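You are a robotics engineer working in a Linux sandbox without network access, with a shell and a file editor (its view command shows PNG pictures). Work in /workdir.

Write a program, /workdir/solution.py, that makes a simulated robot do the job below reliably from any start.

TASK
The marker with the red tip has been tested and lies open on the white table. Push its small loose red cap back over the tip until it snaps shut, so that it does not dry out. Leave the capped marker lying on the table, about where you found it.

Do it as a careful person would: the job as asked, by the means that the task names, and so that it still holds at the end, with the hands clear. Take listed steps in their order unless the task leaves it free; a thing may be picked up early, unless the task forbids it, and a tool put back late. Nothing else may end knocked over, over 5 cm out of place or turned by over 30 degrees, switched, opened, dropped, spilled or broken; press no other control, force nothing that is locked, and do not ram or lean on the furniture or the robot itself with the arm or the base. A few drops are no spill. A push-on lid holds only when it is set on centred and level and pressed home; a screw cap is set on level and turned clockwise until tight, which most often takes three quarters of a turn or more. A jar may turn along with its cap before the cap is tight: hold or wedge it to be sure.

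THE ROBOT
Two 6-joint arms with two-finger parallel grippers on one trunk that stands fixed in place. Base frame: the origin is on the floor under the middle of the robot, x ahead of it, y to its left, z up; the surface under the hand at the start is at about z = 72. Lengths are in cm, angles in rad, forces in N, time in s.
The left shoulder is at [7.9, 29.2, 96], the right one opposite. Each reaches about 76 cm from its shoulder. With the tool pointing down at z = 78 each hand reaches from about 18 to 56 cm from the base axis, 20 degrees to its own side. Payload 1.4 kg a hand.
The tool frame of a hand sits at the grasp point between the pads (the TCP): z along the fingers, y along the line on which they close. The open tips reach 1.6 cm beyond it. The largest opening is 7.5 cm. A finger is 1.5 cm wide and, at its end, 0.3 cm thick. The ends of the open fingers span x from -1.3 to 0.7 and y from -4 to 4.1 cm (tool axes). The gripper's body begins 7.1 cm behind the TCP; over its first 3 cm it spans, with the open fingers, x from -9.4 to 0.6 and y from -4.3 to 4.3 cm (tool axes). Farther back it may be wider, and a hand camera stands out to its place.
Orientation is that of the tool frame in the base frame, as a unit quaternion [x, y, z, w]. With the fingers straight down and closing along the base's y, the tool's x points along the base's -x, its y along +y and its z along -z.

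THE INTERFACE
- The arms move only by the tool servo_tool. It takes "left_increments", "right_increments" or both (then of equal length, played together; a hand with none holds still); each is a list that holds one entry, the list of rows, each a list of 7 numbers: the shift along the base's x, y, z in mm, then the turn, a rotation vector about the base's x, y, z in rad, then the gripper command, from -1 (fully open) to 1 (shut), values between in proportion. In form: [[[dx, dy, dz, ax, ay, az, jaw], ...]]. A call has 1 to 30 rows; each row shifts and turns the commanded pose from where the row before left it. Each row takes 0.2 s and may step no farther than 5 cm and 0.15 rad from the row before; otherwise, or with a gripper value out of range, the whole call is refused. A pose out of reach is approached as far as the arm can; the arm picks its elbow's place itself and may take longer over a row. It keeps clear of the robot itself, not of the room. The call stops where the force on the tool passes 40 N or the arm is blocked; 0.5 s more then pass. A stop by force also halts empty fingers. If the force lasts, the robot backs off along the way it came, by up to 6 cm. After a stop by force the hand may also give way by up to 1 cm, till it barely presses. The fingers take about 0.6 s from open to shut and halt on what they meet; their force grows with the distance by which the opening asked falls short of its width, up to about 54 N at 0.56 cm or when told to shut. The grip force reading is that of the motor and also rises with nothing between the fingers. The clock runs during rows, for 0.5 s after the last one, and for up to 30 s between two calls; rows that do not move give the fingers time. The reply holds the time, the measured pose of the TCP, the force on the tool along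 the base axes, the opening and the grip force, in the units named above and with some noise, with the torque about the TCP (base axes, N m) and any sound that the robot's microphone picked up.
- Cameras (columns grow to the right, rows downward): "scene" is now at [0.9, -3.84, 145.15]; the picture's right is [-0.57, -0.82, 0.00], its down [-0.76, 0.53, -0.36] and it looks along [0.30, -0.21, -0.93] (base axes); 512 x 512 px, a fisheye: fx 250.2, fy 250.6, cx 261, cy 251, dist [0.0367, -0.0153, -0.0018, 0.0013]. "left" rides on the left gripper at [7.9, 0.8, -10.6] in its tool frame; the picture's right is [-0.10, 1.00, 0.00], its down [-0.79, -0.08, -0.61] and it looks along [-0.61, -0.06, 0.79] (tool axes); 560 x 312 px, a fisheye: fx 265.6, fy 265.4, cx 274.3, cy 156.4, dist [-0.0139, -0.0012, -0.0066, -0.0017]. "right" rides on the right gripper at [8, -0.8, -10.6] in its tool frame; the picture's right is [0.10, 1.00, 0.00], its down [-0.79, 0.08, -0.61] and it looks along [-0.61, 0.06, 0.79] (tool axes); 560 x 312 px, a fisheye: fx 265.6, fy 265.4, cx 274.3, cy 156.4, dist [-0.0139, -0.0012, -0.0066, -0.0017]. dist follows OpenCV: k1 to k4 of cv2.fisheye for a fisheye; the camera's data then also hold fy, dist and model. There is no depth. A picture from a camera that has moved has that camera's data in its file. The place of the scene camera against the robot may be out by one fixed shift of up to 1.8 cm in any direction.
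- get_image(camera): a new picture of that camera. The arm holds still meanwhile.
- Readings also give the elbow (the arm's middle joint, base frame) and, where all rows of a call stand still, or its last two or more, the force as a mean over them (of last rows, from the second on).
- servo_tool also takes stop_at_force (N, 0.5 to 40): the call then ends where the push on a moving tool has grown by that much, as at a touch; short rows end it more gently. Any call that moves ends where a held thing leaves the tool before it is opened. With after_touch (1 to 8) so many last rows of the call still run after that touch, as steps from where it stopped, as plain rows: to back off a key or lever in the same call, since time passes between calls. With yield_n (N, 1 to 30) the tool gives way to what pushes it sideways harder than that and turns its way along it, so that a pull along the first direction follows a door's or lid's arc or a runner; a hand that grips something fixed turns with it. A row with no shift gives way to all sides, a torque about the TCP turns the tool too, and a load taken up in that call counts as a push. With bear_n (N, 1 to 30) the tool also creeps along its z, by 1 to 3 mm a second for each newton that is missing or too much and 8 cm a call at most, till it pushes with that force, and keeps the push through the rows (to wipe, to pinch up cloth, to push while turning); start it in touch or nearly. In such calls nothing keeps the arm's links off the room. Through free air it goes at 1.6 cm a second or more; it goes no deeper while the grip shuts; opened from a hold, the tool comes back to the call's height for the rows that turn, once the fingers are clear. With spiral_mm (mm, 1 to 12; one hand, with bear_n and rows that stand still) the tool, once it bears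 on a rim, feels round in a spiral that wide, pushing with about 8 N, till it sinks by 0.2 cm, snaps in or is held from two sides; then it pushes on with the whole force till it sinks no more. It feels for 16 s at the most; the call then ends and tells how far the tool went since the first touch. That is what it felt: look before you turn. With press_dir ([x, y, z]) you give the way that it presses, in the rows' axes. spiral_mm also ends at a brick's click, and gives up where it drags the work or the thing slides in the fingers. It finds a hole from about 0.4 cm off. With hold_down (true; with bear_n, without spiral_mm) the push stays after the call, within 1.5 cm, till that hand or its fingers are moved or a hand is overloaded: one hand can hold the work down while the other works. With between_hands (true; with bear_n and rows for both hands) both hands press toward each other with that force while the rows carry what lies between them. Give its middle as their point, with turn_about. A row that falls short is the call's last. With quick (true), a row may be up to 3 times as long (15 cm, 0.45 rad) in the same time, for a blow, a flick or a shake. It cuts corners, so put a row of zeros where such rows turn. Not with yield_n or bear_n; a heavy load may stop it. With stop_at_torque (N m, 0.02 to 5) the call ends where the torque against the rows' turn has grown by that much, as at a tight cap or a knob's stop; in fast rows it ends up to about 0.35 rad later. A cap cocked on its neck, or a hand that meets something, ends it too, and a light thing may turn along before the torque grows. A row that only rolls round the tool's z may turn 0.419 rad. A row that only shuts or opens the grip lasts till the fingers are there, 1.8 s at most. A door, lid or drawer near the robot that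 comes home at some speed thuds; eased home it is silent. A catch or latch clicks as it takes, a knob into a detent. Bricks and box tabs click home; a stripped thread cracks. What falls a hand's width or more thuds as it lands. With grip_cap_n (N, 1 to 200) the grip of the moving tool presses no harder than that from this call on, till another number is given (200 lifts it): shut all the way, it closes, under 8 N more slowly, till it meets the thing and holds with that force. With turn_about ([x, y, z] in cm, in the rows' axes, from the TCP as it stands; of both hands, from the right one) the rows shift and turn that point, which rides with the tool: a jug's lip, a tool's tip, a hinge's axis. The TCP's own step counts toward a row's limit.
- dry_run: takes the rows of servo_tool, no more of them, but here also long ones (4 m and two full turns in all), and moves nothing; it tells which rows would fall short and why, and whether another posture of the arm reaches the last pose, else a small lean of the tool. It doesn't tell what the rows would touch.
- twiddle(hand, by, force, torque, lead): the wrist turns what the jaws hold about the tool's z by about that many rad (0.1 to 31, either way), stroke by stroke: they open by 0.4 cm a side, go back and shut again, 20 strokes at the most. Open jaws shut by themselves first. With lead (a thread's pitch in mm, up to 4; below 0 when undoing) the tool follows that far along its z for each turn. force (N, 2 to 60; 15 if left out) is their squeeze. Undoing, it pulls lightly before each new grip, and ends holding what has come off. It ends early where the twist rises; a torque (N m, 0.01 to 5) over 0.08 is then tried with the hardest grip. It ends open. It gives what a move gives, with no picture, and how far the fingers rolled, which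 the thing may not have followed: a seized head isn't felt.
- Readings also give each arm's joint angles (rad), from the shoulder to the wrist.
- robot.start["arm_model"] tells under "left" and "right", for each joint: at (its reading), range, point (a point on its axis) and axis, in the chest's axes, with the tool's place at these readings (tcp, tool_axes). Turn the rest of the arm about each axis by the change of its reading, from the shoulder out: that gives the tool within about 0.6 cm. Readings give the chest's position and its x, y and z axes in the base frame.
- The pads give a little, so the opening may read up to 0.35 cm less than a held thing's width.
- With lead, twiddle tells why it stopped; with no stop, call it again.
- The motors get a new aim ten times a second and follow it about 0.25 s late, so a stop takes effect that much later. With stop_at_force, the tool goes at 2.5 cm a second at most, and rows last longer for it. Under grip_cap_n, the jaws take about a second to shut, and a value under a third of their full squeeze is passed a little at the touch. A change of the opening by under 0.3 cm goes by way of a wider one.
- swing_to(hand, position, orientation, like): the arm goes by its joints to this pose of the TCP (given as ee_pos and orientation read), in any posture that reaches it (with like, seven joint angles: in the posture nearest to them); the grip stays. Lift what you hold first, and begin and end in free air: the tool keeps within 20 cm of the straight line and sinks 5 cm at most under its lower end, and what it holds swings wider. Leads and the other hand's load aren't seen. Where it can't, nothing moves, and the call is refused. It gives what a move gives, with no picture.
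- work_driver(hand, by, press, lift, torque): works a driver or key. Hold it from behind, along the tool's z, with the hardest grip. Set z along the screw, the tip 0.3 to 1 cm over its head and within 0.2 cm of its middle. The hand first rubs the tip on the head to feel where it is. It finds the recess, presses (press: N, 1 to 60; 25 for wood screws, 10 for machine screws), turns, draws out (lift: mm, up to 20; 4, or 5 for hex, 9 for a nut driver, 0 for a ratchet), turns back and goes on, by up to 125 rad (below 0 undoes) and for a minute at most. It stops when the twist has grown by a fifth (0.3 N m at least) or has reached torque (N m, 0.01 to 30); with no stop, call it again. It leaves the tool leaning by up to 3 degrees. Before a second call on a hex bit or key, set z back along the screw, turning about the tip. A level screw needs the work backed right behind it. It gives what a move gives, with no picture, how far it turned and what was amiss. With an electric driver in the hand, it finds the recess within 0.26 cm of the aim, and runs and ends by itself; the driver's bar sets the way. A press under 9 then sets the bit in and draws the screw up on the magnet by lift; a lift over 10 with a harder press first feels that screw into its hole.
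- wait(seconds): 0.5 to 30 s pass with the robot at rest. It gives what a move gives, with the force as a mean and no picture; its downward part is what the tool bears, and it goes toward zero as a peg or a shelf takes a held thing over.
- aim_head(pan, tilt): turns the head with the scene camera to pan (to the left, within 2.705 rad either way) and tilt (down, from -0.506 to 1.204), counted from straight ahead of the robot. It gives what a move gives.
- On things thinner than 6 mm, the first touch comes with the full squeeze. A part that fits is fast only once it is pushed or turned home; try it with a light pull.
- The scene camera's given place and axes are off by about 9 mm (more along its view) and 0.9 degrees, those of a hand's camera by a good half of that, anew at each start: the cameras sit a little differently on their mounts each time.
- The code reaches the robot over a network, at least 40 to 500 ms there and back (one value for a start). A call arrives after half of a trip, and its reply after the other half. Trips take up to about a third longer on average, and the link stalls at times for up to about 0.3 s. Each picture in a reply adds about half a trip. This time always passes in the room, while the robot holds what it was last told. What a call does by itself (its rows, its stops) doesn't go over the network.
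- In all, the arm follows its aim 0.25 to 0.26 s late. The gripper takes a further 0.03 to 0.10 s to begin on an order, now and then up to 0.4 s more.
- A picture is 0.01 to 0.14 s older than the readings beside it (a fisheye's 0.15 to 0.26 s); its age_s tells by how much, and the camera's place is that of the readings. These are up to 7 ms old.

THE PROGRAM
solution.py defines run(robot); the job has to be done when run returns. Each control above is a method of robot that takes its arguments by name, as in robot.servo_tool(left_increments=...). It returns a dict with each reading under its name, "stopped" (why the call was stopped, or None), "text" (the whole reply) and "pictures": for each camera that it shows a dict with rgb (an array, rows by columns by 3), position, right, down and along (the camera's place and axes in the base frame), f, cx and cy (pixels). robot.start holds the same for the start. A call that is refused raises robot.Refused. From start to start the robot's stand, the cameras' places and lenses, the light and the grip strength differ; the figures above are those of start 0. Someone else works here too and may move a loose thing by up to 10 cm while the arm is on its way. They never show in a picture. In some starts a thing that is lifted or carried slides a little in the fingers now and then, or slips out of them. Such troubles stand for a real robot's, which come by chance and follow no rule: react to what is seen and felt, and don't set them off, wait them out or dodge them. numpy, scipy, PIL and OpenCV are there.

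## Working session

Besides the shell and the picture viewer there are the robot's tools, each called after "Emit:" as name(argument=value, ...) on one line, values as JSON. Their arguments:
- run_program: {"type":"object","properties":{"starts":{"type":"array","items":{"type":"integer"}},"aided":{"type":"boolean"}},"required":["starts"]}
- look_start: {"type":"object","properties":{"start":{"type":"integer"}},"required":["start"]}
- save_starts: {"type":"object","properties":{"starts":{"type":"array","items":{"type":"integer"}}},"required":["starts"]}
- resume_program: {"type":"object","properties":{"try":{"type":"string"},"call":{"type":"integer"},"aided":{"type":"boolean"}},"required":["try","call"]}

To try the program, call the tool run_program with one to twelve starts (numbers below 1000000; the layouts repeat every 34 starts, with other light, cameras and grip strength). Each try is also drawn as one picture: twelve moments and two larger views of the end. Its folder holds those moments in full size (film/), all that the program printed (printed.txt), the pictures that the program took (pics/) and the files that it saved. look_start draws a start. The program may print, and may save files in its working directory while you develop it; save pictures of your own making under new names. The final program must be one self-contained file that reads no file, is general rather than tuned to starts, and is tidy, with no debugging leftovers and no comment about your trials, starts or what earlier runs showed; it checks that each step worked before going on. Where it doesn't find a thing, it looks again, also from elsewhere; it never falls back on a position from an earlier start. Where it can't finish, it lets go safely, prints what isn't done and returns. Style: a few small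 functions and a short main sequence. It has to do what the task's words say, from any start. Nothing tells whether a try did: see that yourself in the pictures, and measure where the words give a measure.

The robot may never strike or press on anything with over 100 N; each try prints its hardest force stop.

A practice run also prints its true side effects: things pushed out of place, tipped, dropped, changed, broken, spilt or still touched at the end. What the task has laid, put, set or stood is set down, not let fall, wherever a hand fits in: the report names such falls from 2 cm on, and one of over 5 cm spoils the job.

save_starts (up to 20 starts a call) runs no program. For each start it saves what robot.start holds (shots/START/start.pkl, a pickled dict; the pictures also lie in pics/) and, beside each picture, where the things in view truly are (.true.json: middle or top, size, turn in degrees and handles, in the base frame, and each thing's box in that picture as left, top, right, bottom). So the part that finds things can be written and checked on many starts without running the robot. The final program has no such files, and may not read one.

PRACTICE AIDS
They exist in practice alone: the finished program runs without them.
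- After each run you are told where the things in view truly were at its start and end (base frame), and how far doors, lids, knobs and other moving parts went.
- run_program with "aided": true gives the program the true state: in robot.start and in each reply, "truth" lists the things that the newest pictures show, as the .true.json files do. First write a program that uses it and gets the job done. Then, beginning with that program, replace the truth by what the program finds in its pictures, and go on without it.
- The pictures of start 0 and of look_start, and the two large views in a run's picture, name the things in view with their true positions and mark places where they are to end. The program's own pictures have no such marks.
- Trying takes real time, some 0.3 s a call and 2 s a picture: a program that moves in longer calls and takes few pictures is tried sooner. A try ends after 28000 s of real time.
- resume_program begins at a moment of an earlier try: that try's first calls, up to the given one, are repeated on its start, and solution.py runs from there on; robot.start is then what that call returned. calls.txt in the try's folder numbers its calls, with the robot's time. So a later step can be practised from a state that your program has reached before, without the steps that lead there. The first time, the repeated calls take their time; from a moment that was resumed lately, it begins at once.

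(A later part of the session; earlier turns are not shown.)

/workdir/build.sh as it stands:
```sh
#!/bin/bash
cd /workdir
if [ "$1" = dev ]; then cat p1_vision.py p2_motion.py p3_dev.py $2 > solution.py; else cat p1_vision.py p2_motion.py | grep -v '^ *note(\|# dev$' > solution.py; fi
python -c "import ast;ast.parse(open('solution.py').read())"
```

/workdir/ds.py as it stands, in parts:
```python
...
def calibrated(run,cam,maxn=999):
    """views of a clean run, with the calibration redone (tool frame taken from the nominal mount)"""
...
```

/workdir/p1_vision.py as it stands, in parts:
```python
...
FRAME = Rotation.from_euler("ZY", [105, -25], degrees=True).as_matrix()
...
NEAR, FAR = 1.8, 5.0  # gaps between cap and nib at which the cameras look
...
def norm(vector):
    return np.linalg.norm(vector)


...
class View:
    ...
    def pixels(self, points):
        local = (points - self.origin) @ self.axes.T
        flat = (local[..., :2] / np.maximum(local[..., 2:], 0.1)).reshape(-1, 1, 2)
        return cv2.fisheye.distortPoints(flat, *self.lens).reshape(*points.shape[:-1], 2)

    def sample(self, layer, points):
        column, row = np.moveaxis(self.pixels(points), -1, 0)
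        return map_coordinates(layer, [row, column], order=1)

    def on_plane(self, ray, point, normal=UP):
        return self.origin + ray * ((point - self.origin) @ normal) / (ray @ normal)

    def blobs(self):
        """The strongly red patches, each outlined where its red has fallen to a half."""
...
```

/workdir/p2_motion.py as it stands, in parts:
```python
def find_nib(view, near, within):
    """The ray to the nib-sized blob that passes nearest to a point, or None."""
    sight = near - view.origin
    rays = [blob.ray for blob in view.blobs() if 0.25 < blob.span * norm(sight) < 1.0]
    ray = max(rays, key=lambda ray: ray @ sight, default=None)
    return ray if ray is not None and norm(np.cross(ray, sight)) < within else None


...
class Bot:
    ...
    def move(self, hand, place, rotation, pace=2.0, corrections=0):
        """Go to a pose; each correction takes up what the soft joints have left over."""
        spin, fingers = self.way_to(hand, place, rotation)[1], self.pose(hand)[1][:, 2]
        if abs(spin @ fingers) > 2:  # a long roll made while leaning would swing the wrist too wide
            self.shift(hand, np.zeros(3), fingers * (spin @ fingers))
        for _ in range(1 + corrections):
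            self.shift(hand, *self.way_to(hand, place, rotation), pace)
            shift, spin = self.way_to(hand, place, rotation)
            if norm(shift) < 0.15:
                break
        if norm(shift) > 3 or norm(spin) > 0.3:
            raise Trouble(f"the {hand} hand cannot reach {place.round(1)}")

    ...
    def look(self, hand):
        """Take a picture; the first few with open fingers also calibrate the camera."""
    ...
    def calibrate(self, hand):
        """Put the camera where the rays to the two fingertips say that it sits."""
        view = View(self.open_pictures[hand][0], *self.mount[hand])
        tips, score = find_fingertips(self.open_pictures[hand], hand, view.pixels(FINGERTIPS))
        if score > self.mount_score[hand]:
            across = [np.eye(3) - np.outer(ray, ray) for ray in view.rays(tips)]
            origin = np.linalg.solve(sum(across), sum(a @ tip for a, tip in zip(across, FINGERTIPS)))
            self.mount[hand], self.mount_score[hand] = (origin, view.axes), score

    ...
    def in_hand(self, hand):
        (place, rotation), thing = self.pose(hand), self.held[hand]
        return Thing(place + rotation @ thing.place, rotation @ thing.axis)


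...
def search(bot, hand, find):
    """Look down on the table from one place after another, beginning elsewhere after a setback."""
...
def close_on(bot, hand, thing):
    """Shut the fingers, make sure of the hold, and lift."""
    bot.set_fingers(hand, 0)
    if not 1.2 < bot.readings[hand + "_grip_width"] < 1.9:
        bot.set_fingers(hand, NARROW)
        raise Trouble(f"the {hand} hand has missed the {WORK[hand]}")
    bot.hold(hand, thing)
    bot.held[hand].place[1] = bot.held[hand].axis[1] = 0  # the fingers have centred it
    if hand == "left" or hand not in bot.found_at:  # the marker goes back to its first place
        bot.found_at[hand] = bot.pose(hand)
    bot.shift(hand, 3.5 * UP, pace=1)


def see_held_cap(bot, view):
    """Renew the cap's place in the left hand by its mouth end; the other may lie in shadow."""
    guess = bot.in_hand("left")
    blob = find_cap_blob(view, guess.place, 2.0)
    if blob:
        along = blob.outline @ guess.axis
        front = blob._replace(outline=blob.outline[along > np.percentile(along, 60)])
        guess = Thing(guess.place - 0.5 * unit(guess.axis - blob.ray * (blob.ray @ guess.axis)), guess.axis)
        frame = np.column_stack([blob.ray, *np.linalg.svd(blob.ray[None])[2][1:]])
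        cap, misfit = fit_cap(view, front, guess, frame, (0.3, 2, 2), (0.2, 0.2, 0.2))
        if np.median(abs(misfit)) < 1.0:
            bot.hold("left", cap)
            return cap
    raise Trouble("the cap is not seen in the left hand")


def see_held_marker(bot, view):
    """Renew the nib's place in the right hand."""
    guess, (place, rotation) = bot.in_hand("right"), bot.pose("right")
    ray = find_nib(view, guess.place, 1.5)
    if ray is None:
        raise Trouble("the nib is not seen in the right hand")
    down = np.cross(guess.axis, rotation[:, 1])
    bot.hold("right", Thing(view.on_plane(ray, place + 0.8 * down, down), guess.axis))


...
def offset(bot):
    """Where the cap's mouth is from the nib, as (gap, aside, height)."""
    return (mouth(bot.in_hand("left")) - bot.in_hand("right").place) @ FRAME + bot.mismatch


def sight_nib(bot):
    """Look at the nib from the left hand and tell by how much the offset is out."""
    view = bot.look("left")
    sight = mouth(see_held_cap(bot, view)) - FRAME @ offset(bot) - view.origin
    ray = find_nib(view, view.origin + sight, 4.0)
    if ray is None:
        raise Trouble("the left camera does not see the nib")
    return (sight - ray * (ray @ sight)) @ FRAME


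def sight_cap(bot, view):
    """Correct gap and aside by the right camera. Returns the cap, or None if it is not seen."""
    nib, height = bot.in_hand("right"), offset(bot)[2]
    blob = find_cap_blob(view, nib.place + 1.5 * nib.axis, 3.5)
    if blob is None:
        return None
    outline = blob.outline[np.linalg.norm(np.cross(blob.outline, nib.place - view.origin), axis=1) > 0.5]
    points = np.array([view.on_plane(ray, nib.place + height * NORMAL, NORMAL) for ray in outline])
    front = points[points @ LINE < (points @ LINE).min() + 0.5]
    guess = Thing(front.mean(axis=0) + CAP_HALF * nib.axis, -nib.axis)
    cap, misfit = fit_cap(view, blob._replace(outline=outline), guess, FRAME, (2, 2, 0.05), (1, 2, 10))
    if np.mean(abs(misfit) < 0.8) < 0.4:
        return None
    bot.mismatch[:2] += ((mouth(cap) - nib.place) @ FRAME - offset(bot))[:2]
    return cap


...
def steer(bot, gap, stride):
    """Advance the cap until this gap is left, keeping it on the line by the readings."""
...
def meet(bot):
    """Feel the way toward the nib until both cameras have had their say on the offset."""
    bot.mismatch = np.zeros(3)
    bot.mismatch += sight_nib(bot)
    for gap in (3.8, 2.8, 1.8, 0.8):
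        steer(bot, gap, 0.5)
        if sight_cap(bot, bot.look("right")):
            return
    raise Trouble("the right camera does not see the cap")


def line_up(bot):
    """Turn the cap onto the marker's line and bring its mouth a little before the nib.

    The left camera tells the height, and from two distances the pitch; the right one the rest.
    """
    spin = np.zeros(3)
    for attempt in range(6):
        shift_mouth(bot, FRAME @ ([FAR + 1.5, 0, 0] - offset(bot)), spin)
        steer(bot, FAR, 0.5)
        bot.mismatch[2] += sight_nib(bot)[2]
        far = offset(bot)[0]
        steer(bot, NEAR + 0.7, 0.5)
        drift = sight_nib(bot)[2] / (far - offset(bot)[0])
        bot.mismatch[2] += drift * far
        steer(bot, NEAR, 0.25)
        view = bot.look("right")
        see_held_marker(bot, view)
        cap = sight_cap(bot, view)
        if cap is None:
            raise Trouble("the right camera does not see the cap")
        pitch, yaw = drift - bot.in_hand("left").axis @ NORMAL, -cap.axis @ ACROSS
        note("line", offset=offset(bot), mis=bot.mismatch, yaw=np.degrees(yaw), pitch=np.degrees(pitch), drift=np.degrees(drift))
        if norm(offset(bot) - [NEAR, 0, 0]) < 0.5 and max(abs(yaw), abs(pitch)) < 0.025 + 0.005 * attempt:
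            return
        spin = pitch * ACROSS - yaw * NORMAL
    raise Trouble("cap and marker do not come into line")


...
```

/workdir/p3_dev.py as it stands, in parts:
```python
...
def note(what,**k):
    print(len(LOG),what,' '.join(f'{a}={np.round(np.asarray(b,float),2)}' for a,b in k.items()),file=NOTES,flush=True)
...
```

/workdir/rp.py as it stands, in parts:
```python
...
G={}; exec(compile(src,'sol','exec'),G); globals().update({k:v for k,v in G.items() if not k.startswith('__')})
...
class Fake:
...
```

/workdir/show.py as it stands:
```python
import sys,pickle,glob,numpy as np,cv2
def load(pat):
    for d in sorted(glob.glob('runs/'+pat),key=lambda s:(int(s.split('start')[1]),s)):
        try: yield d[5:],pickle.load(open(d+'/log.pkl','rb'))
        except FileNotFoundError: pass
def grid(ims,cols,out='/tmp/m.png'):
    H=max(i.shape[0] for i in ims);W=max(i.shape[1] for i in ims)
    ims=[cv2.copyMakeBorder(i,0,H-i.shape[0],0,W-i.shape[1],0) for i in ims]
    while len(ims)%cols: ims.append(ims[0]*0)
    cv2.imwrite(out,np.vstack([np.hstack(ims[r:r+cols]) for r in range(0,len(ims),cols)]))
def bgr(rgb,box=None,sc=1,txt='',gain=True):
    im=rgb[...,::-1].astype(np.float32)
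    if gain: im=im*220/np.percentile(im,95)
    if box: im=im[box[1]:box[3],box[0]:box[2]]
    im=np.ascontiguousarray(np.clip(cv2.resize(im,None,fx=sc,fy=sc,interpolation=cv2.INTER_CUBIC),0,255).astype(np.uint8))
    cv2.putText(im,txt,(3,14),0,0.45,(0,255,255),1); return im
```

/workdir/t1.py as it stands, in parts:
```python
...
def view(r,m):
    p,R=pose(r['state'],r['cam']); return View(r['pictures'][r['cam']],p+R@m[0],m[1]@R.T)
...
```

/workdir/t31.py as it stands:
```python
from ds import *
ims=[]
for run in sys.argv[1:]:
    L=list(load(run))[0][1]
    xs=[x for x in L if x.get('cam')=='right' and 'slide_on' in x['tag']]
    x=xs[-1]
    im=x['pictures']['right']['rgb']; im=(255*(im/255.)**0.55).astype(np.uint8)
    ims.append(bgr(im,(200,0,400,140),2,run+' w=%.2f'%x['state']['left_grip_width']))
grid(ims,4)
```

Emit:
run_program(starts=[47106,29,30,22,47109,31007], aided=true)

```text
start 47106: the program ran to its end; ended at 147 s after 110 calls; force stops 0; side effects: none; picture: runs/030_start47106/film.png
truly, at the start (base frame, cm): marker middle [31.4, -10.0, 72.8], turned -90.0 degrees; refill pot cap middle [40.5, -27.5, 77.2], turned -2.0 degrees; ink refill pot middle [40.5, -27.5, 74.8], turned -2.0 degrees; refill pot cap middle [41.0, -35.5, 77.2], turned -16.0 degrees; marker cap middle [38.0, 4.0, 73.7], turned -90.0 degrees; ink refill pot middle [41.0, -35.5, 74.8], turned -16.0 degrees; refill pot cap middle [40.0, -43.5, 77.2], turned -32.0 degrees; ruler middle [38.8, 24.0, 72.1], turned -88.0 degrees; ink refill pot middle [40.0, -43.5, 74.8], turned -32.0 degrees
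truly, at the end (base frame, cm): marker middle [31.4, -9.9, 72.8], turned -90.0 degrees; marker cap middle [25.8, -9.9, 72.9], turned 90.0 degrees; ruler middle [38.8, 24.0, 72.1], turned -88.0 degrees; refill pot cap middle [40.5, -27.5, 77.2], turned -2.0 degrees; ink refill pot middle [40.5, -27.5, 74.8], turned -2.0 degrees; refill pot cap middle [41.0, -35.5, 77.2], turned -16.0 degrees; ink refill pot middle [41.0, -35.5, 74.8], turned -16.0 degrees; refill pot cap middle [40.0, -43.5, 77.2], turned -32.0 degrees; paper strip middle [63.1, 22.6, 72.4], its own corners [[48.2, 27.2, 72.0], [48.3, 17.9, 73.8], [78.0, 18.2, 73.3], [77.9, 27.6, 72.0]], 100% lying open; ink refill pot middle [40.0, -43.5, 74.8], turned -32.0 degrees; marker cap middle [37.8, 51.8, 73.2], turned 178.0 degrees; marker cap middle [44.1, 51.8, 73.2], turned 2.0 degrees; marker middle [40.8, 56.7, 73.1], turned -2.0 degrees; tray of untested markers middle [42.5, 57.0, 72.7], turned -90.0 degrees; marker middle [37.8, 57.3, 73.1], turned 178.0 degrees
The marker is capped and lies where it was found.

start 29: the program ran to its end; ended at 113 s after 99 calls; force stops 0; side effects: none; picture: runs/030_start29/film.png
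truly, at the start (base frame, cm): marker middle [36.4, -15.0, 72.8], turned -90.0 degrees; refill pot cap middle [45.5, -32.5, 77.2], turned -2.0 degrees; ink refill pot middle [45.5, -32.5, 74.8], turned -2.0 degrees; refill pot cap middle [46.0, -40.5, 77.2], turned -16.0 degrees; ink refill pot middle [46.0, -40.5, 74.8], turned -16.0 degrees; marker cap middle [43.0, -1.0, 73.7], turned -90.0 degrees; refill pot cap middle [45.0, -48.5, 77.2], turned -32.0 degrees; ruler middle [43.8, 19.0, 72.1], turned -88.0 degrees; ink refill pot middle [45.0, -48.5, 74.8], turned -32.0 degrees
truly, at the end (base frame, cm): marker middle [36.4, -14.7, 72.8], turned -91.0 degrees; marker cap middle [30.8, -14.6, 72.9], turned 88.0 degrees; refill pot cap middle [45.5, -32.5, 77.2], turned -2.0 degrees; ruler middle [43.8, 19.0, 72.1], turned -88.0 degrees; ink refill pot middle [45.5, -32.5, 74.8], turned -2.0 degrees; refill pot cap middle [46.0, -40.5, 77.2], turned -16.0 degrees; ink refill pot middle [46.0, -40.5, 74.8], turned -16.0 degrees; refill pot cap middle [45.0, -48.5, 77.2], turned -32.0 degrees; ink refill pot middle [45.0, -48.5, 74.8], turned -32.0 degrees; marker cap middle [42.8, 46.8, 73.2], turned 178.0 degrees; marker cap middle [49.1, 46.8, 73.2], turned 2.0 degrees; paper strip middle [68.1, 17.6, 72.4], its own corners [[53.2, 22.2, 72.0], [53.3, 12.9, 73.8], [83.0, 13.2, 73.3], [82.9, 22.6, 72.0]], 100% lying open; marker middle [45.8, 51.7, 73.1], turned -2.0 degrees; marker middle [42.8, 52.3, 73.1], turned 178.0 degrees; tray of untested markers middle [47.5, 52.0, 72.7], turned -90.0 degrees; marker middle [49.1, 52.3, 73.1], turned 2.0 degrees
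The marker is capped and lies where it was found.

start 30: the program ran to its end; ended at 136 s after 106 calls; force stops 0; side effects: none; picture: runs/030_start30/film.png
truly, at the start (base frame, cm): marker middle [41.4, -10.0, 72.8], turned -90.0 degrees; marker cap middle [48.0, 4.0, 73.7], turned -90.0 degrees; ruler middle [48.8, 24.0, 72.1], turned -88.0 degrees; refill pot cap middle [50.5, -27.5, 77.2], turned -2.0 degrees; ink refill pot middle [50.5, -27.5, 74.8], turned -2.0 degrees; refill pot cap middle [51.0, -35.5, 77.2], turned -16.0 degrees; ink refill pot middle [51.0, -35.5, 74.8], turned -16.0 degrees; refill pot cap middle [50.0, -43.5, 77.2], turned -32.0 degrees; paper strip middle [73.1, 22.6, 72.4], its own corners [[58.2, 27.2, 72.0], [58.3, 17.9, 73.8], [88.0, 18.2, 73.3], [87.9, 27.6, 72.0]], 100% lying open; ink refill pot middle [50.0, -43.5, 74.8], turned -32.0 degrees; marker cap middle [47.8, 51.8, 73.2], turned 178.0 degrees
truly, at the end (base frame, cm): marker middle [41.4, -9.9, 72.8], turned -89.0 degrees; marker cap middle [35.9, -10.0, 72.9], turned 90.0 degrees; refill pot cap middle [50.5, -27.5, 77.2], turned -2.0 degrees; ink refill pot middle [50.5, -27.5, 74.8], turned -2.0 degrees; ruler middle [48.8, 24.0, 72.1], turned -88.0 degrees; refill pot cap middle [51.0, -35.5, 77.2], turned -16.0 degrees; ink refill pot middle [51.0, -35.5, 74.8], turned -16.0 degrees; refill pot cap middle [50.0, -43.5, 77.2], turned -32.0 degrees; ink refill pot middle [50.0, -43.5, 74.8], turned -32.0 degrees; marker cap middle [47.8, 51.8, 73.2], turned 178.0 degrees; paper strip middle [73.1, 22.6, 72.4], its own corners [[58.2, 27.2, 72.0], [58.3, 17.9, 73.8], [88.0, 18.2, 73.3], [87.9, 27.6, 72.0]], 100% lying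 open; marker cap middle [54.1, 51.8, 73.2], turned 2.0 degrees
The marker is capped and lies where it was found.

start 22: the program ran to its end; ended at 131 s after 112 calls; force stops 0; side effects: none; picture: runs/030_start22/film.png
truly, at the start (base frame, cm): marker middle [36.4, -15.0, 72.8], turned -90.0 degrees; refill pot cap middle [45.5, -32.5, 77.2], turned -2.0 degrees; ink refill pot middle [45.5, -32.5, 74.8], turned -2.0 degrees; refill pot cap middle [46.0, -40.5, 77.2], turned -16.0 degrees; ink refill pot middle [46.0, -40.5, 74.8], turned -16.0 degrees; marker cap middle [43.0, -1.0, 73.7], turned -90.0 degrees; refill pot cap middle [45.0, -48.5, 77.2], turned -32.0 degrees; ink refill pot middle [45.0, -48.5, 74.8], turned -32.0 degrees; ruler middle [43.8, 19.0, 72.1], turned -88.0 degrees
truly, at the end (base frame, cm): marker middle [36.3, -14.5, 72.8], turned -90.0 degrees; marker cap middle [30.8, -14.5, 72.9], turned 89.0 degrees; ruler middle [43.8, 19.0, 72.1], turned -88.0 degrees; refill pot cap middle [45.5, -32.5, 77.2], turned -2.0 degrees; ink refill pot middle [45.5, -32.5, 74.8], turned -2.0 degrees; refill pot cap middle [46.0, -40.5, 77.2], turned -16.0 degrees; ink refill pot middle [46.0, -40.5, 74.8], turned -16.0 degrees; refill pot cap middle [45.0, -48.5, 77.2], turned -32.0 degrees; ink refill pot middle [45.0, -48.5, 74.8], turned -32.0 degrees; marker cap middle [42.8, 46.8, 73.2], turned 178.0 degrees; marker cap middle [49.1, 46.8, 73.2], turned 2.0 degrees; paper strip middle [68.1, 17.6, 72.4], its own corners [[53.2, 22.2, 72.0], [53.3, 12.9, 73.8], [83.0, 13.2, 73.3], [82.9, 22.6, 72.0]], 100% lying open; marker middle [45.8, 51.7, 73.1], turned -2.0 degrees; marker middle [42.8, 52.3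, 73.1], turned 178.0 degrees; tray of untested markers middle [47.5, 52.0, 72.7], turned -90.0 degrees; marker middle [49.1, 52.3, 73.1], turned 2.0 degrees
The marker is capped and lies where it was found.

start 47109: the program ran to its end; ended at 121 s after 104 calls; force stops 0; side effects: none; picture: runs/030_start47109/film.png
truly, at the start (base frame, cm): marker middle [41.4, -10.0, 72.8], turned -90.0 degrees; refill pot cap middle [50.5, -27.5, 77.2], turned -2.0 degrees; marker cap middle [48.0, 4.0, 73.7], turned -90.0 degrees; ink refill pot middle [50.5, -27.5, 74.8], turned -2.0 degrees; refill pot cap middle [51.0, -35.5, 77.2], turned -16.0 degrees; ink refill pot middle [51.0, -35.5, 74.8], turned -16.0 degrees; ruler middle [48.8, 24.0, 72.1], turned -88.0 degrees; refill pot cap middle [50.0, -43.5, 77.2], turned -32.0 degrees; ink refill pot middle [50.0, -43.5, 74.8], turned -32.0 degrees
truly, at the end (base frame, cm): marker middle [41.3, -10.3, 72.8], turned -91.0 degrees; marker cap middle [35.7, -10.2, 72.9], turned 89.0 degrees; refill pot cap middle [50.5, -27.5, 77.2], turned -2.0 degrees; ink refill pot middle [50.5, -27.5, 74.8], turned -2.0 degrees; ruler middle [48.8, 24.0, 72.1], turned -88.0 degrees; refill pot cap middle [51.0, -35.5, 77.2], turned -16.0 degrees; ink refill pot middle [51.0, -35.5, 74.8], turned -16.0 degrees; refill pot cap middle [50.0, -43.5, 77.2], turned -32.0 degrees; ink refill pot middle [50.0, -43.5, 74.8], turned -32.0 degrees; paper strip middle [73.1, 22.6, 72.4], its own corners [[58.2, 27.2, 72.0], [58.3, 17.9, 73.8], [88.0, 18.2, 73.3], [87.9, 27.6, 72.0]], 100% lying open; marker cap middle [54.1, 51.8, 73.2], turned 2.0 degrees
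The marker is capped and lies where it was found.

start 31007: the program ran to its end; ended at 138 s after 111 calls; force stops 0; side effects: none; picture: runs/030_start31007/film.png
truly, at the start (base frame, cm): marker middle [41.4, -10.0, 72.8], turned -90.0 degrees; marker cap middle [48.0, 4.0, 73.7], turned -90.0 degrees; refill pot cap middle [50.5, -27.5, 77.2], turned -2.0 degrees; ruler middle [48.8, 24.0, 72.1], turned -88.0 degrees; ink refill pot middle [50.5, -27.5, 74.8], turned -2.0 degrees; refill pot cap middle [51.0, -35.5, 77.2], turned -16.0 degrees; ink refill pot middle [51.0, -35.5, 74.8], turned -16.0 degrees; refill pot cap middle [50.0, -43.5, 77.2], turned -32.0 degrees; ink refill pot middle [50.0, -43.5, 74.8], turned -32.0 degrees
truly, at the end (base frame, cm): marker middle [41.4, -9.9, 72.8], turned -92.0 degrees; marker cap middle [35.9, -9.8, 72.9], turned 88.0 degrees; refill pot cap middle [50.5, -27.5, 77.2], turned -2.0 degrees; ink refill pot middle [50.5, -27.5, 74.8], turned -2.0 degrees; ruler middle [48.8, 24.0, 72.1], turned -88.0 degrees; refill pot cap middle [51.0, -35.5, 77.2], turned -16.0 degrees; ink refill pot middle [51.0, -35.5, 74.8], turned -16.0 degrees; refill pot cap middle [50.0, -43.5, 77.2], turned -32.0 degrees; ink refill pot middle [50.0, -43.5, 74.8], turned -32.0 degrees; paper strip middle [73.1, 22.6, 72.4], its own corners [[58.2, 27.2, 72.0], [58.3, 17.9, 73.8], [88.0, 18.2, 73.3], [87.9, 27.6, 72.0]], 100% lying open
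The marker is capped and lies where it was found.
```

```bash
cd /workdir; for d in runs/030_*; do echo $d; grep -E "^[0-9]+ (line|slide|pushed|rock)" $d/notes.txt | cut -c1-150; done; python t31.py 030_start47106 030_start29 030_start30 030_start22 030_start47109 030_start31007; cp /tmp/m.png /tmp/m1.png; cat > t32.py <<'EOF'
from ds import *
ims=[]
for run in sys.argv[1:]:
    L=list(load(run))[0][1]
    for cam,box in (('right',(200,0,380,130)),('left',(190,20,370,150))):
        x=[x for x in L if x.get('cam')==cam and 'line_up' in x['tag']][-1]
        ims.append(bgr(x['pictures'][cam]['rgb'],box,2,run+' '+cam))
grid(ims,4)
a=cv2.imread('/tmp/m1.png');b=cv2.imread('/tmp/m.png');b=cv2.copyMakeBorder(b,0,0,0,a.shape[1]-b.shape[1],0);cv2.imwrite('/tmp/m.png',np.vstack([a,b]))
EOF
python t32.py 030_start47106 030_start29 030_start30 030_start22 030_start47109 030_start31007
```

```text
runs/030_start22
59 line offset=[ 1.78 -0.03  0.08] mis=[0.75 0.36 1.25] yaw=0.08 pitch=-1.45 drift=-1.25
74 line offset=[ 1.7  -0.07 -0.07] mis=[0.72 0.32 1.23] yaw=-0.19 pitch=-0.05 drift=-1.61
79 slide seen=1.0 offset=[ 0.76  0.17 -0.2 ] change=[-0.01  0.03  0.  ]
83 slide seen=1.0 offset=[ 0.01 -0.15  0.19] change=[0.02 0.02 0.  ]
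86 slide seen=1.0 offset=[-0.55 -0.08  0.14] change=[ 0.03 -0.01  0.  ]
91 slide seen=1.0 offset=[-1.38 -0.03  0.12] change=[0.05 0.02 0.  ]
95 slide seen=1.0 offset=[-2.06  0.03 -0.01] change=[-0.   -0.03  0.  ]
101 pushed over=1.41 snapped=1.0 offset=[-2.57 -0.01  0.21]
runs/030_start29
60 line offset=[1.81 0.   0.02] mis=[1.48 1.17 1.57] yaw=0.15 pitch=-1.0 drift=-0.74
65 slide seen=1.0 offset=[ 0.9   0.06 -0.31] change=[ 0.04 -0.04  0.  ]
69 slide seen=1.0 offset=[ 0.18  0.07 -0.13] change=[0.06 0.02 0.  ]
73 slide seen=1.0 offset=[-0.59 -0.01  0.1 ] change=[0.01 0.04 0.  ]
77 slide seen=1.0 offset=[-1.28  0.03  0.02] change=[ 0.02 -0.02  0.  ]
82 slide seen=1.0 offset=[-2.15  0.    0.04] change=[0.04 0.01 0.  ]
88 pushed over=1.5 snapped=1.0 offset=[-2.55 -0.    0.27]
runs/030_start30
54 line offset=[ 1.54  0.09 -0.11] mis=[0.2  0.54 0.33] yaw=-2.35 pitch=-0.58 drift=-0.98
69 line offset=[ 1.69  0.12 -0.18] mis=[0.18 0.58 0.29] yaw=0.36 pitch=-0.44 drift=-1.19
73 slide seen=1.0 offset=[ 0.92  0.04 -0.07] change=[0.01 0.01 0.  ]
77 slide seen=1.0 offset=[ 0.22 -0.05 -0.04] change=[0.01 0.05 0.  ]
82 slide seen=1.0 offset=[-0.79  0.07 -0.1 ] change=[0.02 0.04 0.  ]
86 slide seen=1.0 offset=[-1.43 -0.    0.01] change=[ 0.04 -0.02  0.  ]
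90 slide seen=1.0 offset=[-2.1   0.03 -0.06] change=[-0.01  0.05  0.  ]
95 pushed over=1.15 snapped=1.0 offset=[-2.54 -0.02  0.06]
runs/030_start31007
61 line offset=[ 1.82 -0.02 -0.07] mis=[1.59 0.31 0.77] yaw=1.28 pitch=-1.89 drift=-1.71
75 line offset=[ 1.8   0.09 -0.13] mis=[1.6  0.36 0.76] yaw=-0.02 pitch=0.11 drift=-1.77
80 slide seen=1.0 offset=[ 0.99 -0.11  0.12] change=[ 0.08 -0.01  0.  ]
85 slide seen=1.0 offset=[ 0.07 -0.08  0.1 ] change=[ 0.04 -0.07  0.  ]
89 slide seen=1.0 offset=[-0.68 -0.04  0.01] change=[ 0.03 -0.06  0.  ]
93 slide seen=1.0 offset=[-1.31 -0.04  0.02] change=[ 0.06 -0.03  0.  ]
97 slide seen=1.0 offset=[-2.09 -0.03  0.08] change=[ 0.01 -0.03  0.  ]
100 pushed over=0.54 snapped=1.0 offset=[-2.52  0.02  0.21]
runs/030_start47106
57 line offset=[ 1.78 -0.01  0.01] mis=[-0.37 -1.79 -1.64] yaw=0.35 pitch=3.36 drift=2.87
72 line offset=[ 1.74 -0.02  0.03] mis=[-0.37 -1.83 -1.59] yaw=-0.12 pitch=-0.85 drift=2.19
77 slide seen=1.0 offset=[ 0.77 -0.02 -0.02] change=[ 0.06 -0.    0.  ]
81 slide seen=1.0 offset=[ 0.06 -0.12  0.19] change=[0.01 0.01 0.  ]
85 slide seen=1.0 offset=[-0.65  0.03 -0.07] change=[ 0.06 -0.01  0.  ]
89 slide seen=1.0 offset=[-1.35 -0.05  0.05] change=[ 0.02 -0.03  0.  ]
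93 slide seen=1.0 offset=[-2.    0.03  0.04] change=[ 0.06 -0.01  0.  ]
99 pushed over=1.35 snapped=1.0 offset=[-2.52  0.03  0.29]
runs/030_start47109
51 line offset=[1.88 0.1  0.12] mis=[ 0.03 -0.86  0.47] yaw=-6.52 pitch=0.03 drift=0.1
66 line offset=[1.76 0.02 0.08] mis=[ 0.09 -0.78  0.43] yaw=-0.23 pitch=-0.85 drift=-0.71
70 slide seen=1.0 offset=[ 0.94  0.15 -0.03] change=[0.03 0.09 0.  ]
75 slide seen=1.0 offset=[ 0.07  0.1  -0.01] change=[0.02 0.06 0.  ]
79 slide seen=1.0 offset=[-0.66  0.08  0.06] change=[-0.01  0.08  0.  ]
83 slide seen=1.0 offset=[-1.36  0.09 -0.02] change=[0.03 0.08 0.  ]
87 slide seen=1.0 offset=[-2.1   0.04 -0.02] change=[-0.01  0.05  0.  ]
93 pushed over=1.45 snapped=1.0 offset=[-2.51 -0.04  0.12]
```

View /tmp/m.png

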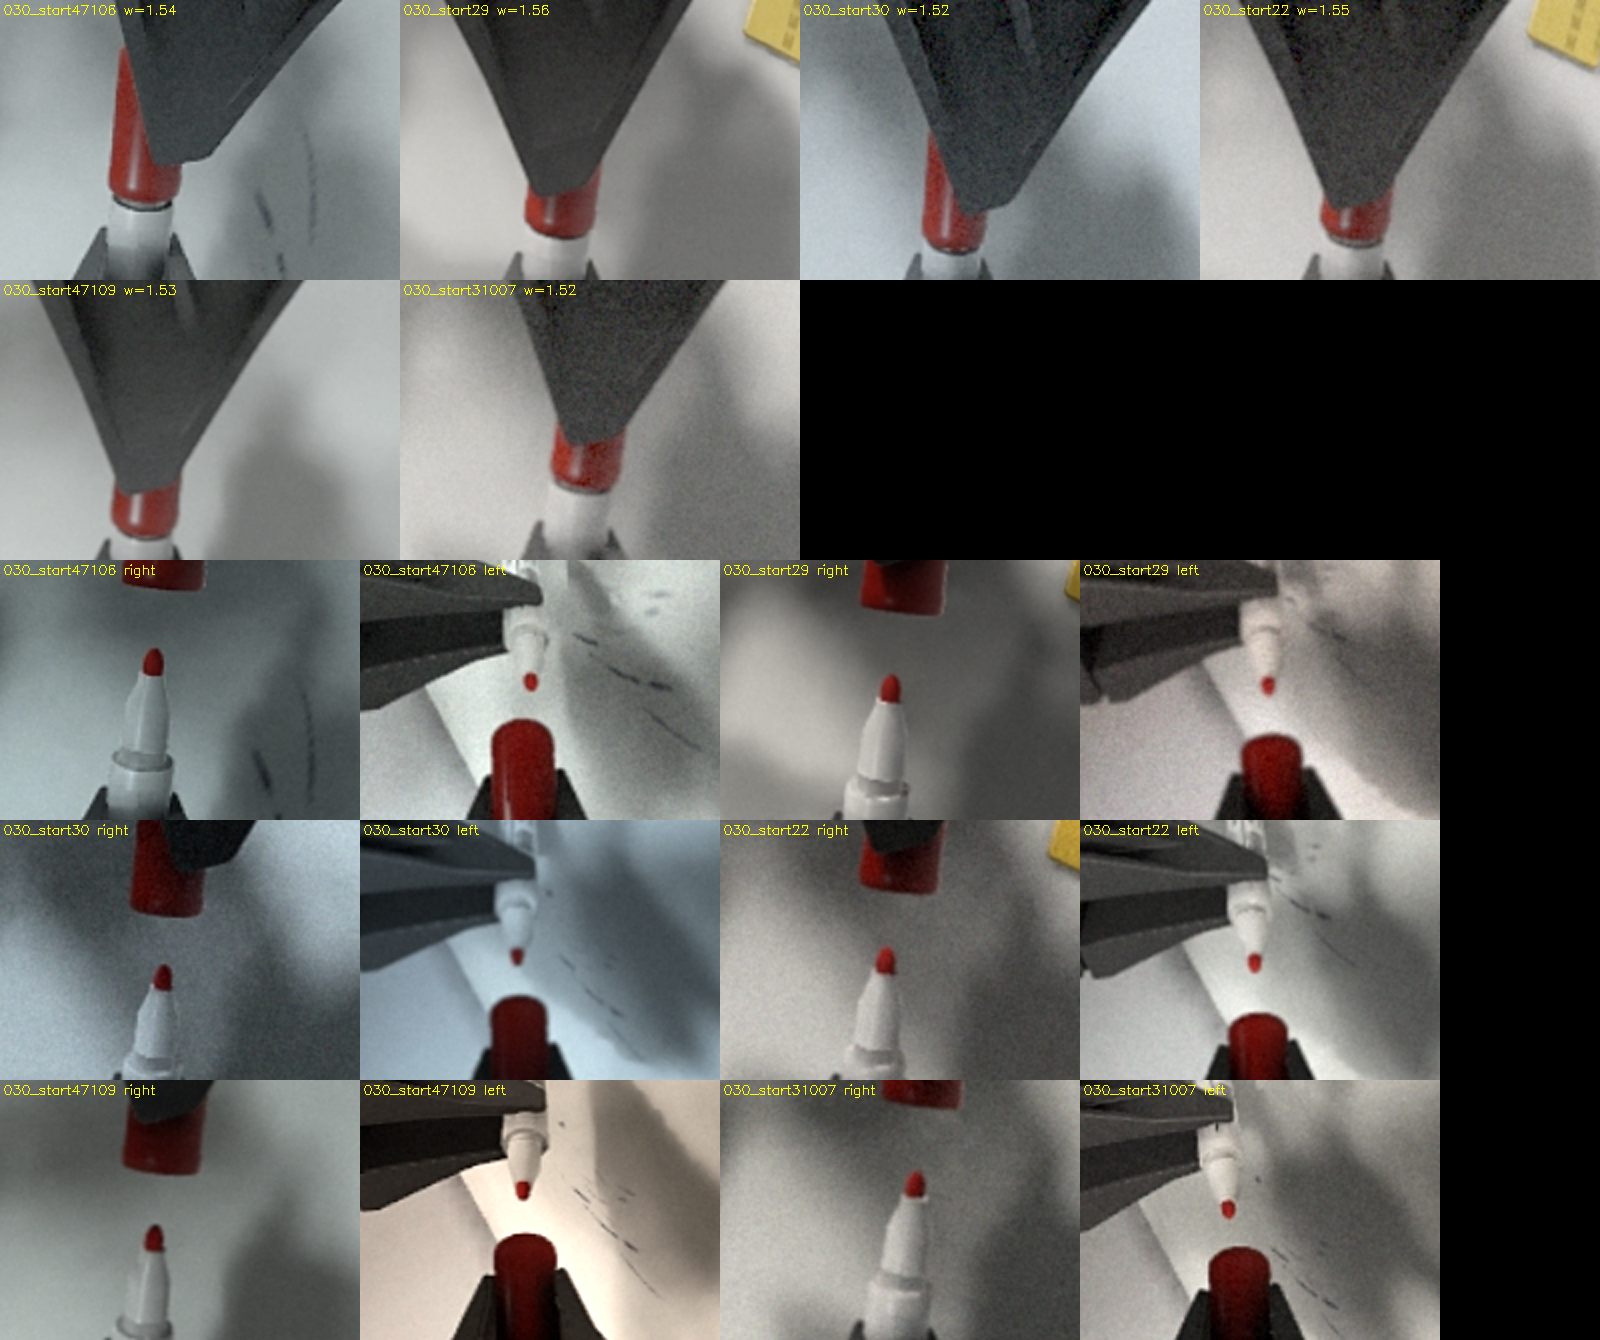

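```bash
cd /workdir; cat > t33.py <<'EOF'
from ds import *
np.set_printoptions(suppress=True,precision=2,linewidth=200)
R=[]
for d in sorted(glob.glob('runs/0*')):
    k=int(d[5:8])
    if k not in (13,14,15,22,23,26,30): continue
    A=list(calibrated(d[5:],'right'))
    # the first picture with the marker held: the hand is low, the nib is centred
    for n,j,v in A[3:5]:
        o0=np.array([8,-0.8,-10.6]); ax0=np.array([[0.10,1,0],[-0.79,0.08,-0.61],[-0.61,0.06,0.79]]); u,_,vt=np.linalg.svd(ax0); ax0=u@vt
        Q=(ax0.T@v.axes).T; p=j['tcp']
        if not 75.5<p[2]<78.2: continue
        ray=find_nib(v,p+Q@[4,0,0.8],1.5)
        if ray is None: continue
        nib=v.on_plane(ray,p+0.8*Q[:,2],Q[:,2]); px=v.pixels(np.array([nib,nib+1.8*Q[:,0],nib+1.3*Q[:,0]]))
        R.append((px[1,1],px[0,1],px[2,1],((nib-p)@Q)[0],d[5:])); break
R.sort(); print(len(R)); 
for r in R[:8]+R[-3:]: print('mouth row %.1f nib row %.1f at1.3 %.1f nib x %.2f %s'%r)
a=np.array([r[:4] for r in R]); print(a.mean(0),a.std(0))
EOF
python t33.py
```

```text
41
mouth row 6.9 nib row 48.3 at1.3 18.6 nib x 4.10 022_start20008
mouth row 7.8 nib row 51.5 at1.3 20.2 nib x 4.11 022_start20000
mouth row 9.5 nib row 50.7 at1.3 21.1 nib x 4.08 015_start606
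mouth row 9.8 nib row 51.9 at1.3 21.7 nib x 4.54 023_start31003
mouth row 11.1 nib row 51.3 at1.3 22.5 nib x 4.15 030_start47106
mouth row 13.5 nib row 55.9 at1.3 25.5 nib x 4.12 026_start47107
mouth row 13.7 nib row 54.1 at1.3 25.1 nib x 4.42 023_start31007
mouth row 14.7 nib row 56.1 at1.3 26.4 nib x 4.00 014_start21
mouth row 42.3 nib row 81.4 at1.3 53.5 nib x 4.01 026_start47104
mouth row 45.7 nib row 81.3 at1.3 55.8 nib x 4.27 026_start47102
mouth row 55.6 nib row 94.5 at1.3 66.8 nib x 3.62 022_start20002
[26.38 66.12 37.67  4.13] [10.71  9.52 10.39  0.24]
```

```bash
cd /workdir; cat > t34.py <<'EOF'
import glob,re,numpy as np
R=[]
for f in sorted(glob.glob('runs/0*/notes.txt')):
    if int(f[5:8])<14: continue
    L=open(f).read().split('\n'); n=0; last=None
    for i,l in enumerate(L):
        m=re.search(r'steer e=\[(.*)\]',l)
        if m: 
            e=np.array(m.group(1).split(),float)
            last=e
        if 'pic left put_cap_on/meet' in l: n=0
        if 'pic right put_cap_on/meet' in l: n+=1; at=last
        if re.match(r'\d+ line ',l) and n:
            mis=np.array(re.search(r'mis=\[(.*?)\]',l).group(1).split(),float); R.append((n,at[0],*mis,f[5:-10])); n=0
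print(np.bincount([r[0] for r in R]))
for r in R:
    if r[0]>=4: print(r)
EOF
python t34.py; cat > t35.py <<'EOF'
from rp import *
np.set_printoptions(suppress=True,precision=2,linewidth=200)
out=[]
for n,L in load('030_*'):
    pass
S=G['sight_cap']; state={}
def sc(bot,view):
    before=offset(bot); c=S(bot,view)
    if c is not None and not state.get('done'): state['done']=1; out.append((state['n'],before,offset(bot)-before)); raise End
    return c
G['sight_cap']=sc
for pat in ('030_*','025_*','021_*','019_*','018_*','017_*','016_*','014_*'):
  for n,L in load(pat):
    # rebuild the state just before the first meeting from the logged readings
    state.clear(); state['n']=n
    try: G['run'](Fake(L))
    except End: pass
    except Exception as e: print(n,repr(e))
for o in out: print(*o)
print(np.std([o[2] for o in out],axis=0),np.mean([o[2] for o in out],axis=0))
EOF
python t35.py 2>&1 | grep -v Setback | tail -40
```

```text
[ 0  2 10 15  4]
(4, np.float64(0.91), np.float64(1.03), np.float64(1.49), np.float64(0.68), '016_start0')
(4, np.float64(0.57), np.float64(1.02), np.float64(1.54), np.float64(0.66), '021_start0')
(4, np.float64(0.6), np.float64(1.48), np.float64(1.17), np.float64(1.57), '030_start29')
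(4, np.float64(0.52), np.float64(1.59), np.float64(0.31), np.float64(0.77), '030_start31007')
030_start22 [ 1.78 -0.05 -0.02] [0.63 0.65 0.  ]
030_start29 [0.6  0.05 0.06] [1.4  1.59 0.  ]
030_start30 [ 3.02  0.01 -0.17] [0.29 0.45 0.  ]
030_start31007 [0.52 0.07 0.18] [1.13 0.94 0.  ]
030_start47106 [ 3.04 -0.   -0.13] [-0.81 -0.35  0.  ]
030_start47109 [ 3.93 -0.04 -0.02] [-0.42 -0.56  0.  ]
025_start1 [ 2.67 -0.1   0.08] [0.13 0.11 0.  ]
025_start3 [ 1.69 -0.08  0.02] [0.36 0.67 0.  ]
017_start1 [ 1.54 -0.07  0.09] [0.3 0.  0. ]
017_start3 [ 1.72 -0.02 -0.04] [0.23 0.62 0.  ]
[0.62 0.6  0.  ] [0.32 0.41 0.  ]
```

```bash
cd /workdir; python - <<'EOF'
s=open('p2_motion.py').read()
def rep(a,b):
    global s
    assert s.count(a)==1,a
    s=s.replace(a,b)
rep("for gap in (3.8, 2.8, 1.8, 0.8):","for gap in np.linspace(3.8, -0.2, 6):")
rep('''def line_up(bot):''','''def gap_in_view(bot):
    """The widest gap, up to NEAR, at which the cap's mouth is well within the right picture."""
    nib, gaps = bot.in_hand("right"), np.linspace(NEAR, 1.0, 5)
    rows = bot.look("right").pixels(nib.place + np.outer(gaps, nib.axis))[:, 1]
    note("m_row", v=rows[0])
    return np.interp(22, rows, gaps)


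def line_up(bot):''')
rep('''    spin = np.zeros(3)
    for attempt in range(6):''','''    spin, near = np.zeros(3), gap_in_view(bot)
    for attempt in range(6):''')
rep("        steer(bot, NEAR, 0.25)","        steer(bot, near, 0.25)")
rep("if norm(offset(bot) - [NEAR, 0, 0]) < 0.5 and","if norm(offset(bot) - [near, 0, 0]) < 0.5 and")
# margins (dev lines only)
rep('''        if np.median(abs(misfit)) < 1.0:''','''        note("m_heldcap", v=np.median(abs(misfit)))
        note("m_heldspan", v=blob.span * norm(guess.place - view.origin))
        if np.median(abs(misfit)) < 1.0:''')
rep('''    if np.mean(abs(misfit) < 0.8) < 0.4:''','''    note("m_inliers", v=np.mean(abs(misfit) < 0.8))
    if np.mean(abs(misfit) < 0.8) < 0.4:''')
rep('''    return (sight - ray * (ray @ sight)) @ FRAME''','''    note("m_niboff", v=norm(np.cross(ray, sight)))
    note("m_nibrow", v=view.pixels((view.origin + ray)[None])[0, 1])
    note("m_nibspan", v=max(view.blobs(), key=lambda b: b.ray @ ray).span * norm(sight))
    note("m_nibred", v=view.sample(view.redness, (view.origin + ray)[None])[0])
    return (sight - ray * (ray @ sight)) @ FRAME''')
rep('''    down = np.cross(guess.axis, rotation[:, 1])''','''    note("m_rniboff", v=norm(np.cross(ray, guess.place - view.origin)))
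    note("m_rnibspan", v=max(view.blobs(), key=lambda b: b.ray @ ray).span * norm(guess.place - view.origin))
    down = np.cross(guess.axis, rotation[:, 1])''')
rep('''    if not 1.2 < bot.readings[hand + "_grip_width"] < 1.9:''','''    note("m_width" + hand, v=bot.readings[hand + "_grip_width"])
    if not 1.2 < bot.readings[hand + "_grip_width"] < 1.9:''')
rep('''        if norm(shift) > 3 or norm(spin) > 0.3:''','''        note("m_short", v=norm(shift))
        note("m_spin", v=norm(spin))
        if norm(shift) > 3 or norm(spin) > 0.3:''')
rep('''        if score > self.mount_score[hand]:''','''        note("m_tips" + hand, v=score)
        if score > self.mount_score[hand]:''')
open('p2_motion.py','w').write(s)
EOF
./build.sh dev
cat > margins.py <<'EOF'
import glob,re,sys,numpy as np
from collections import defaultdict
M=defaultdict(list)
for f in sorted(sum((glob.glob(f'runs/{p}_*/notes.txt') for p in sys.argv[1:]),[])):
    T=open(f).read(); n=f[5:-10]
    for k,v in re.findall(r'm_(\w+) v=(\S+)',T): M[k].append((float(v),n))
    M['line tries'].append((len(re.findall(r'\d line ',T)),n)); M['meet looks'].append((T.count('pic right put_cap_on/meet'),n)); M['rocks'].append((T.count(' rock '),n))
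    M['pushed']+=[(float(v),n) for v in re.findall(r'pushed over=(\S+)',T)]
    M['unseen slide'].append((T.count('seen=0'),n)); M['approach pics L'].append((T.count('pic left take_cap'),n)); M['approach pics R'].append((T.count('pic right take_marker'),n)); M['check pics'].append((T.count('pic right check'),n))
for k,V in M.items():
    V.sort(); print(f'{k:16s} n={len(V):3d} min {V[0][0]:.2f} ({V[0][1]}) med {V[len(V)//2][0]:.2f} max {V[-1][0]:.2f} ({V[-1][1]})')
EOF
```

```text
(no output)
```

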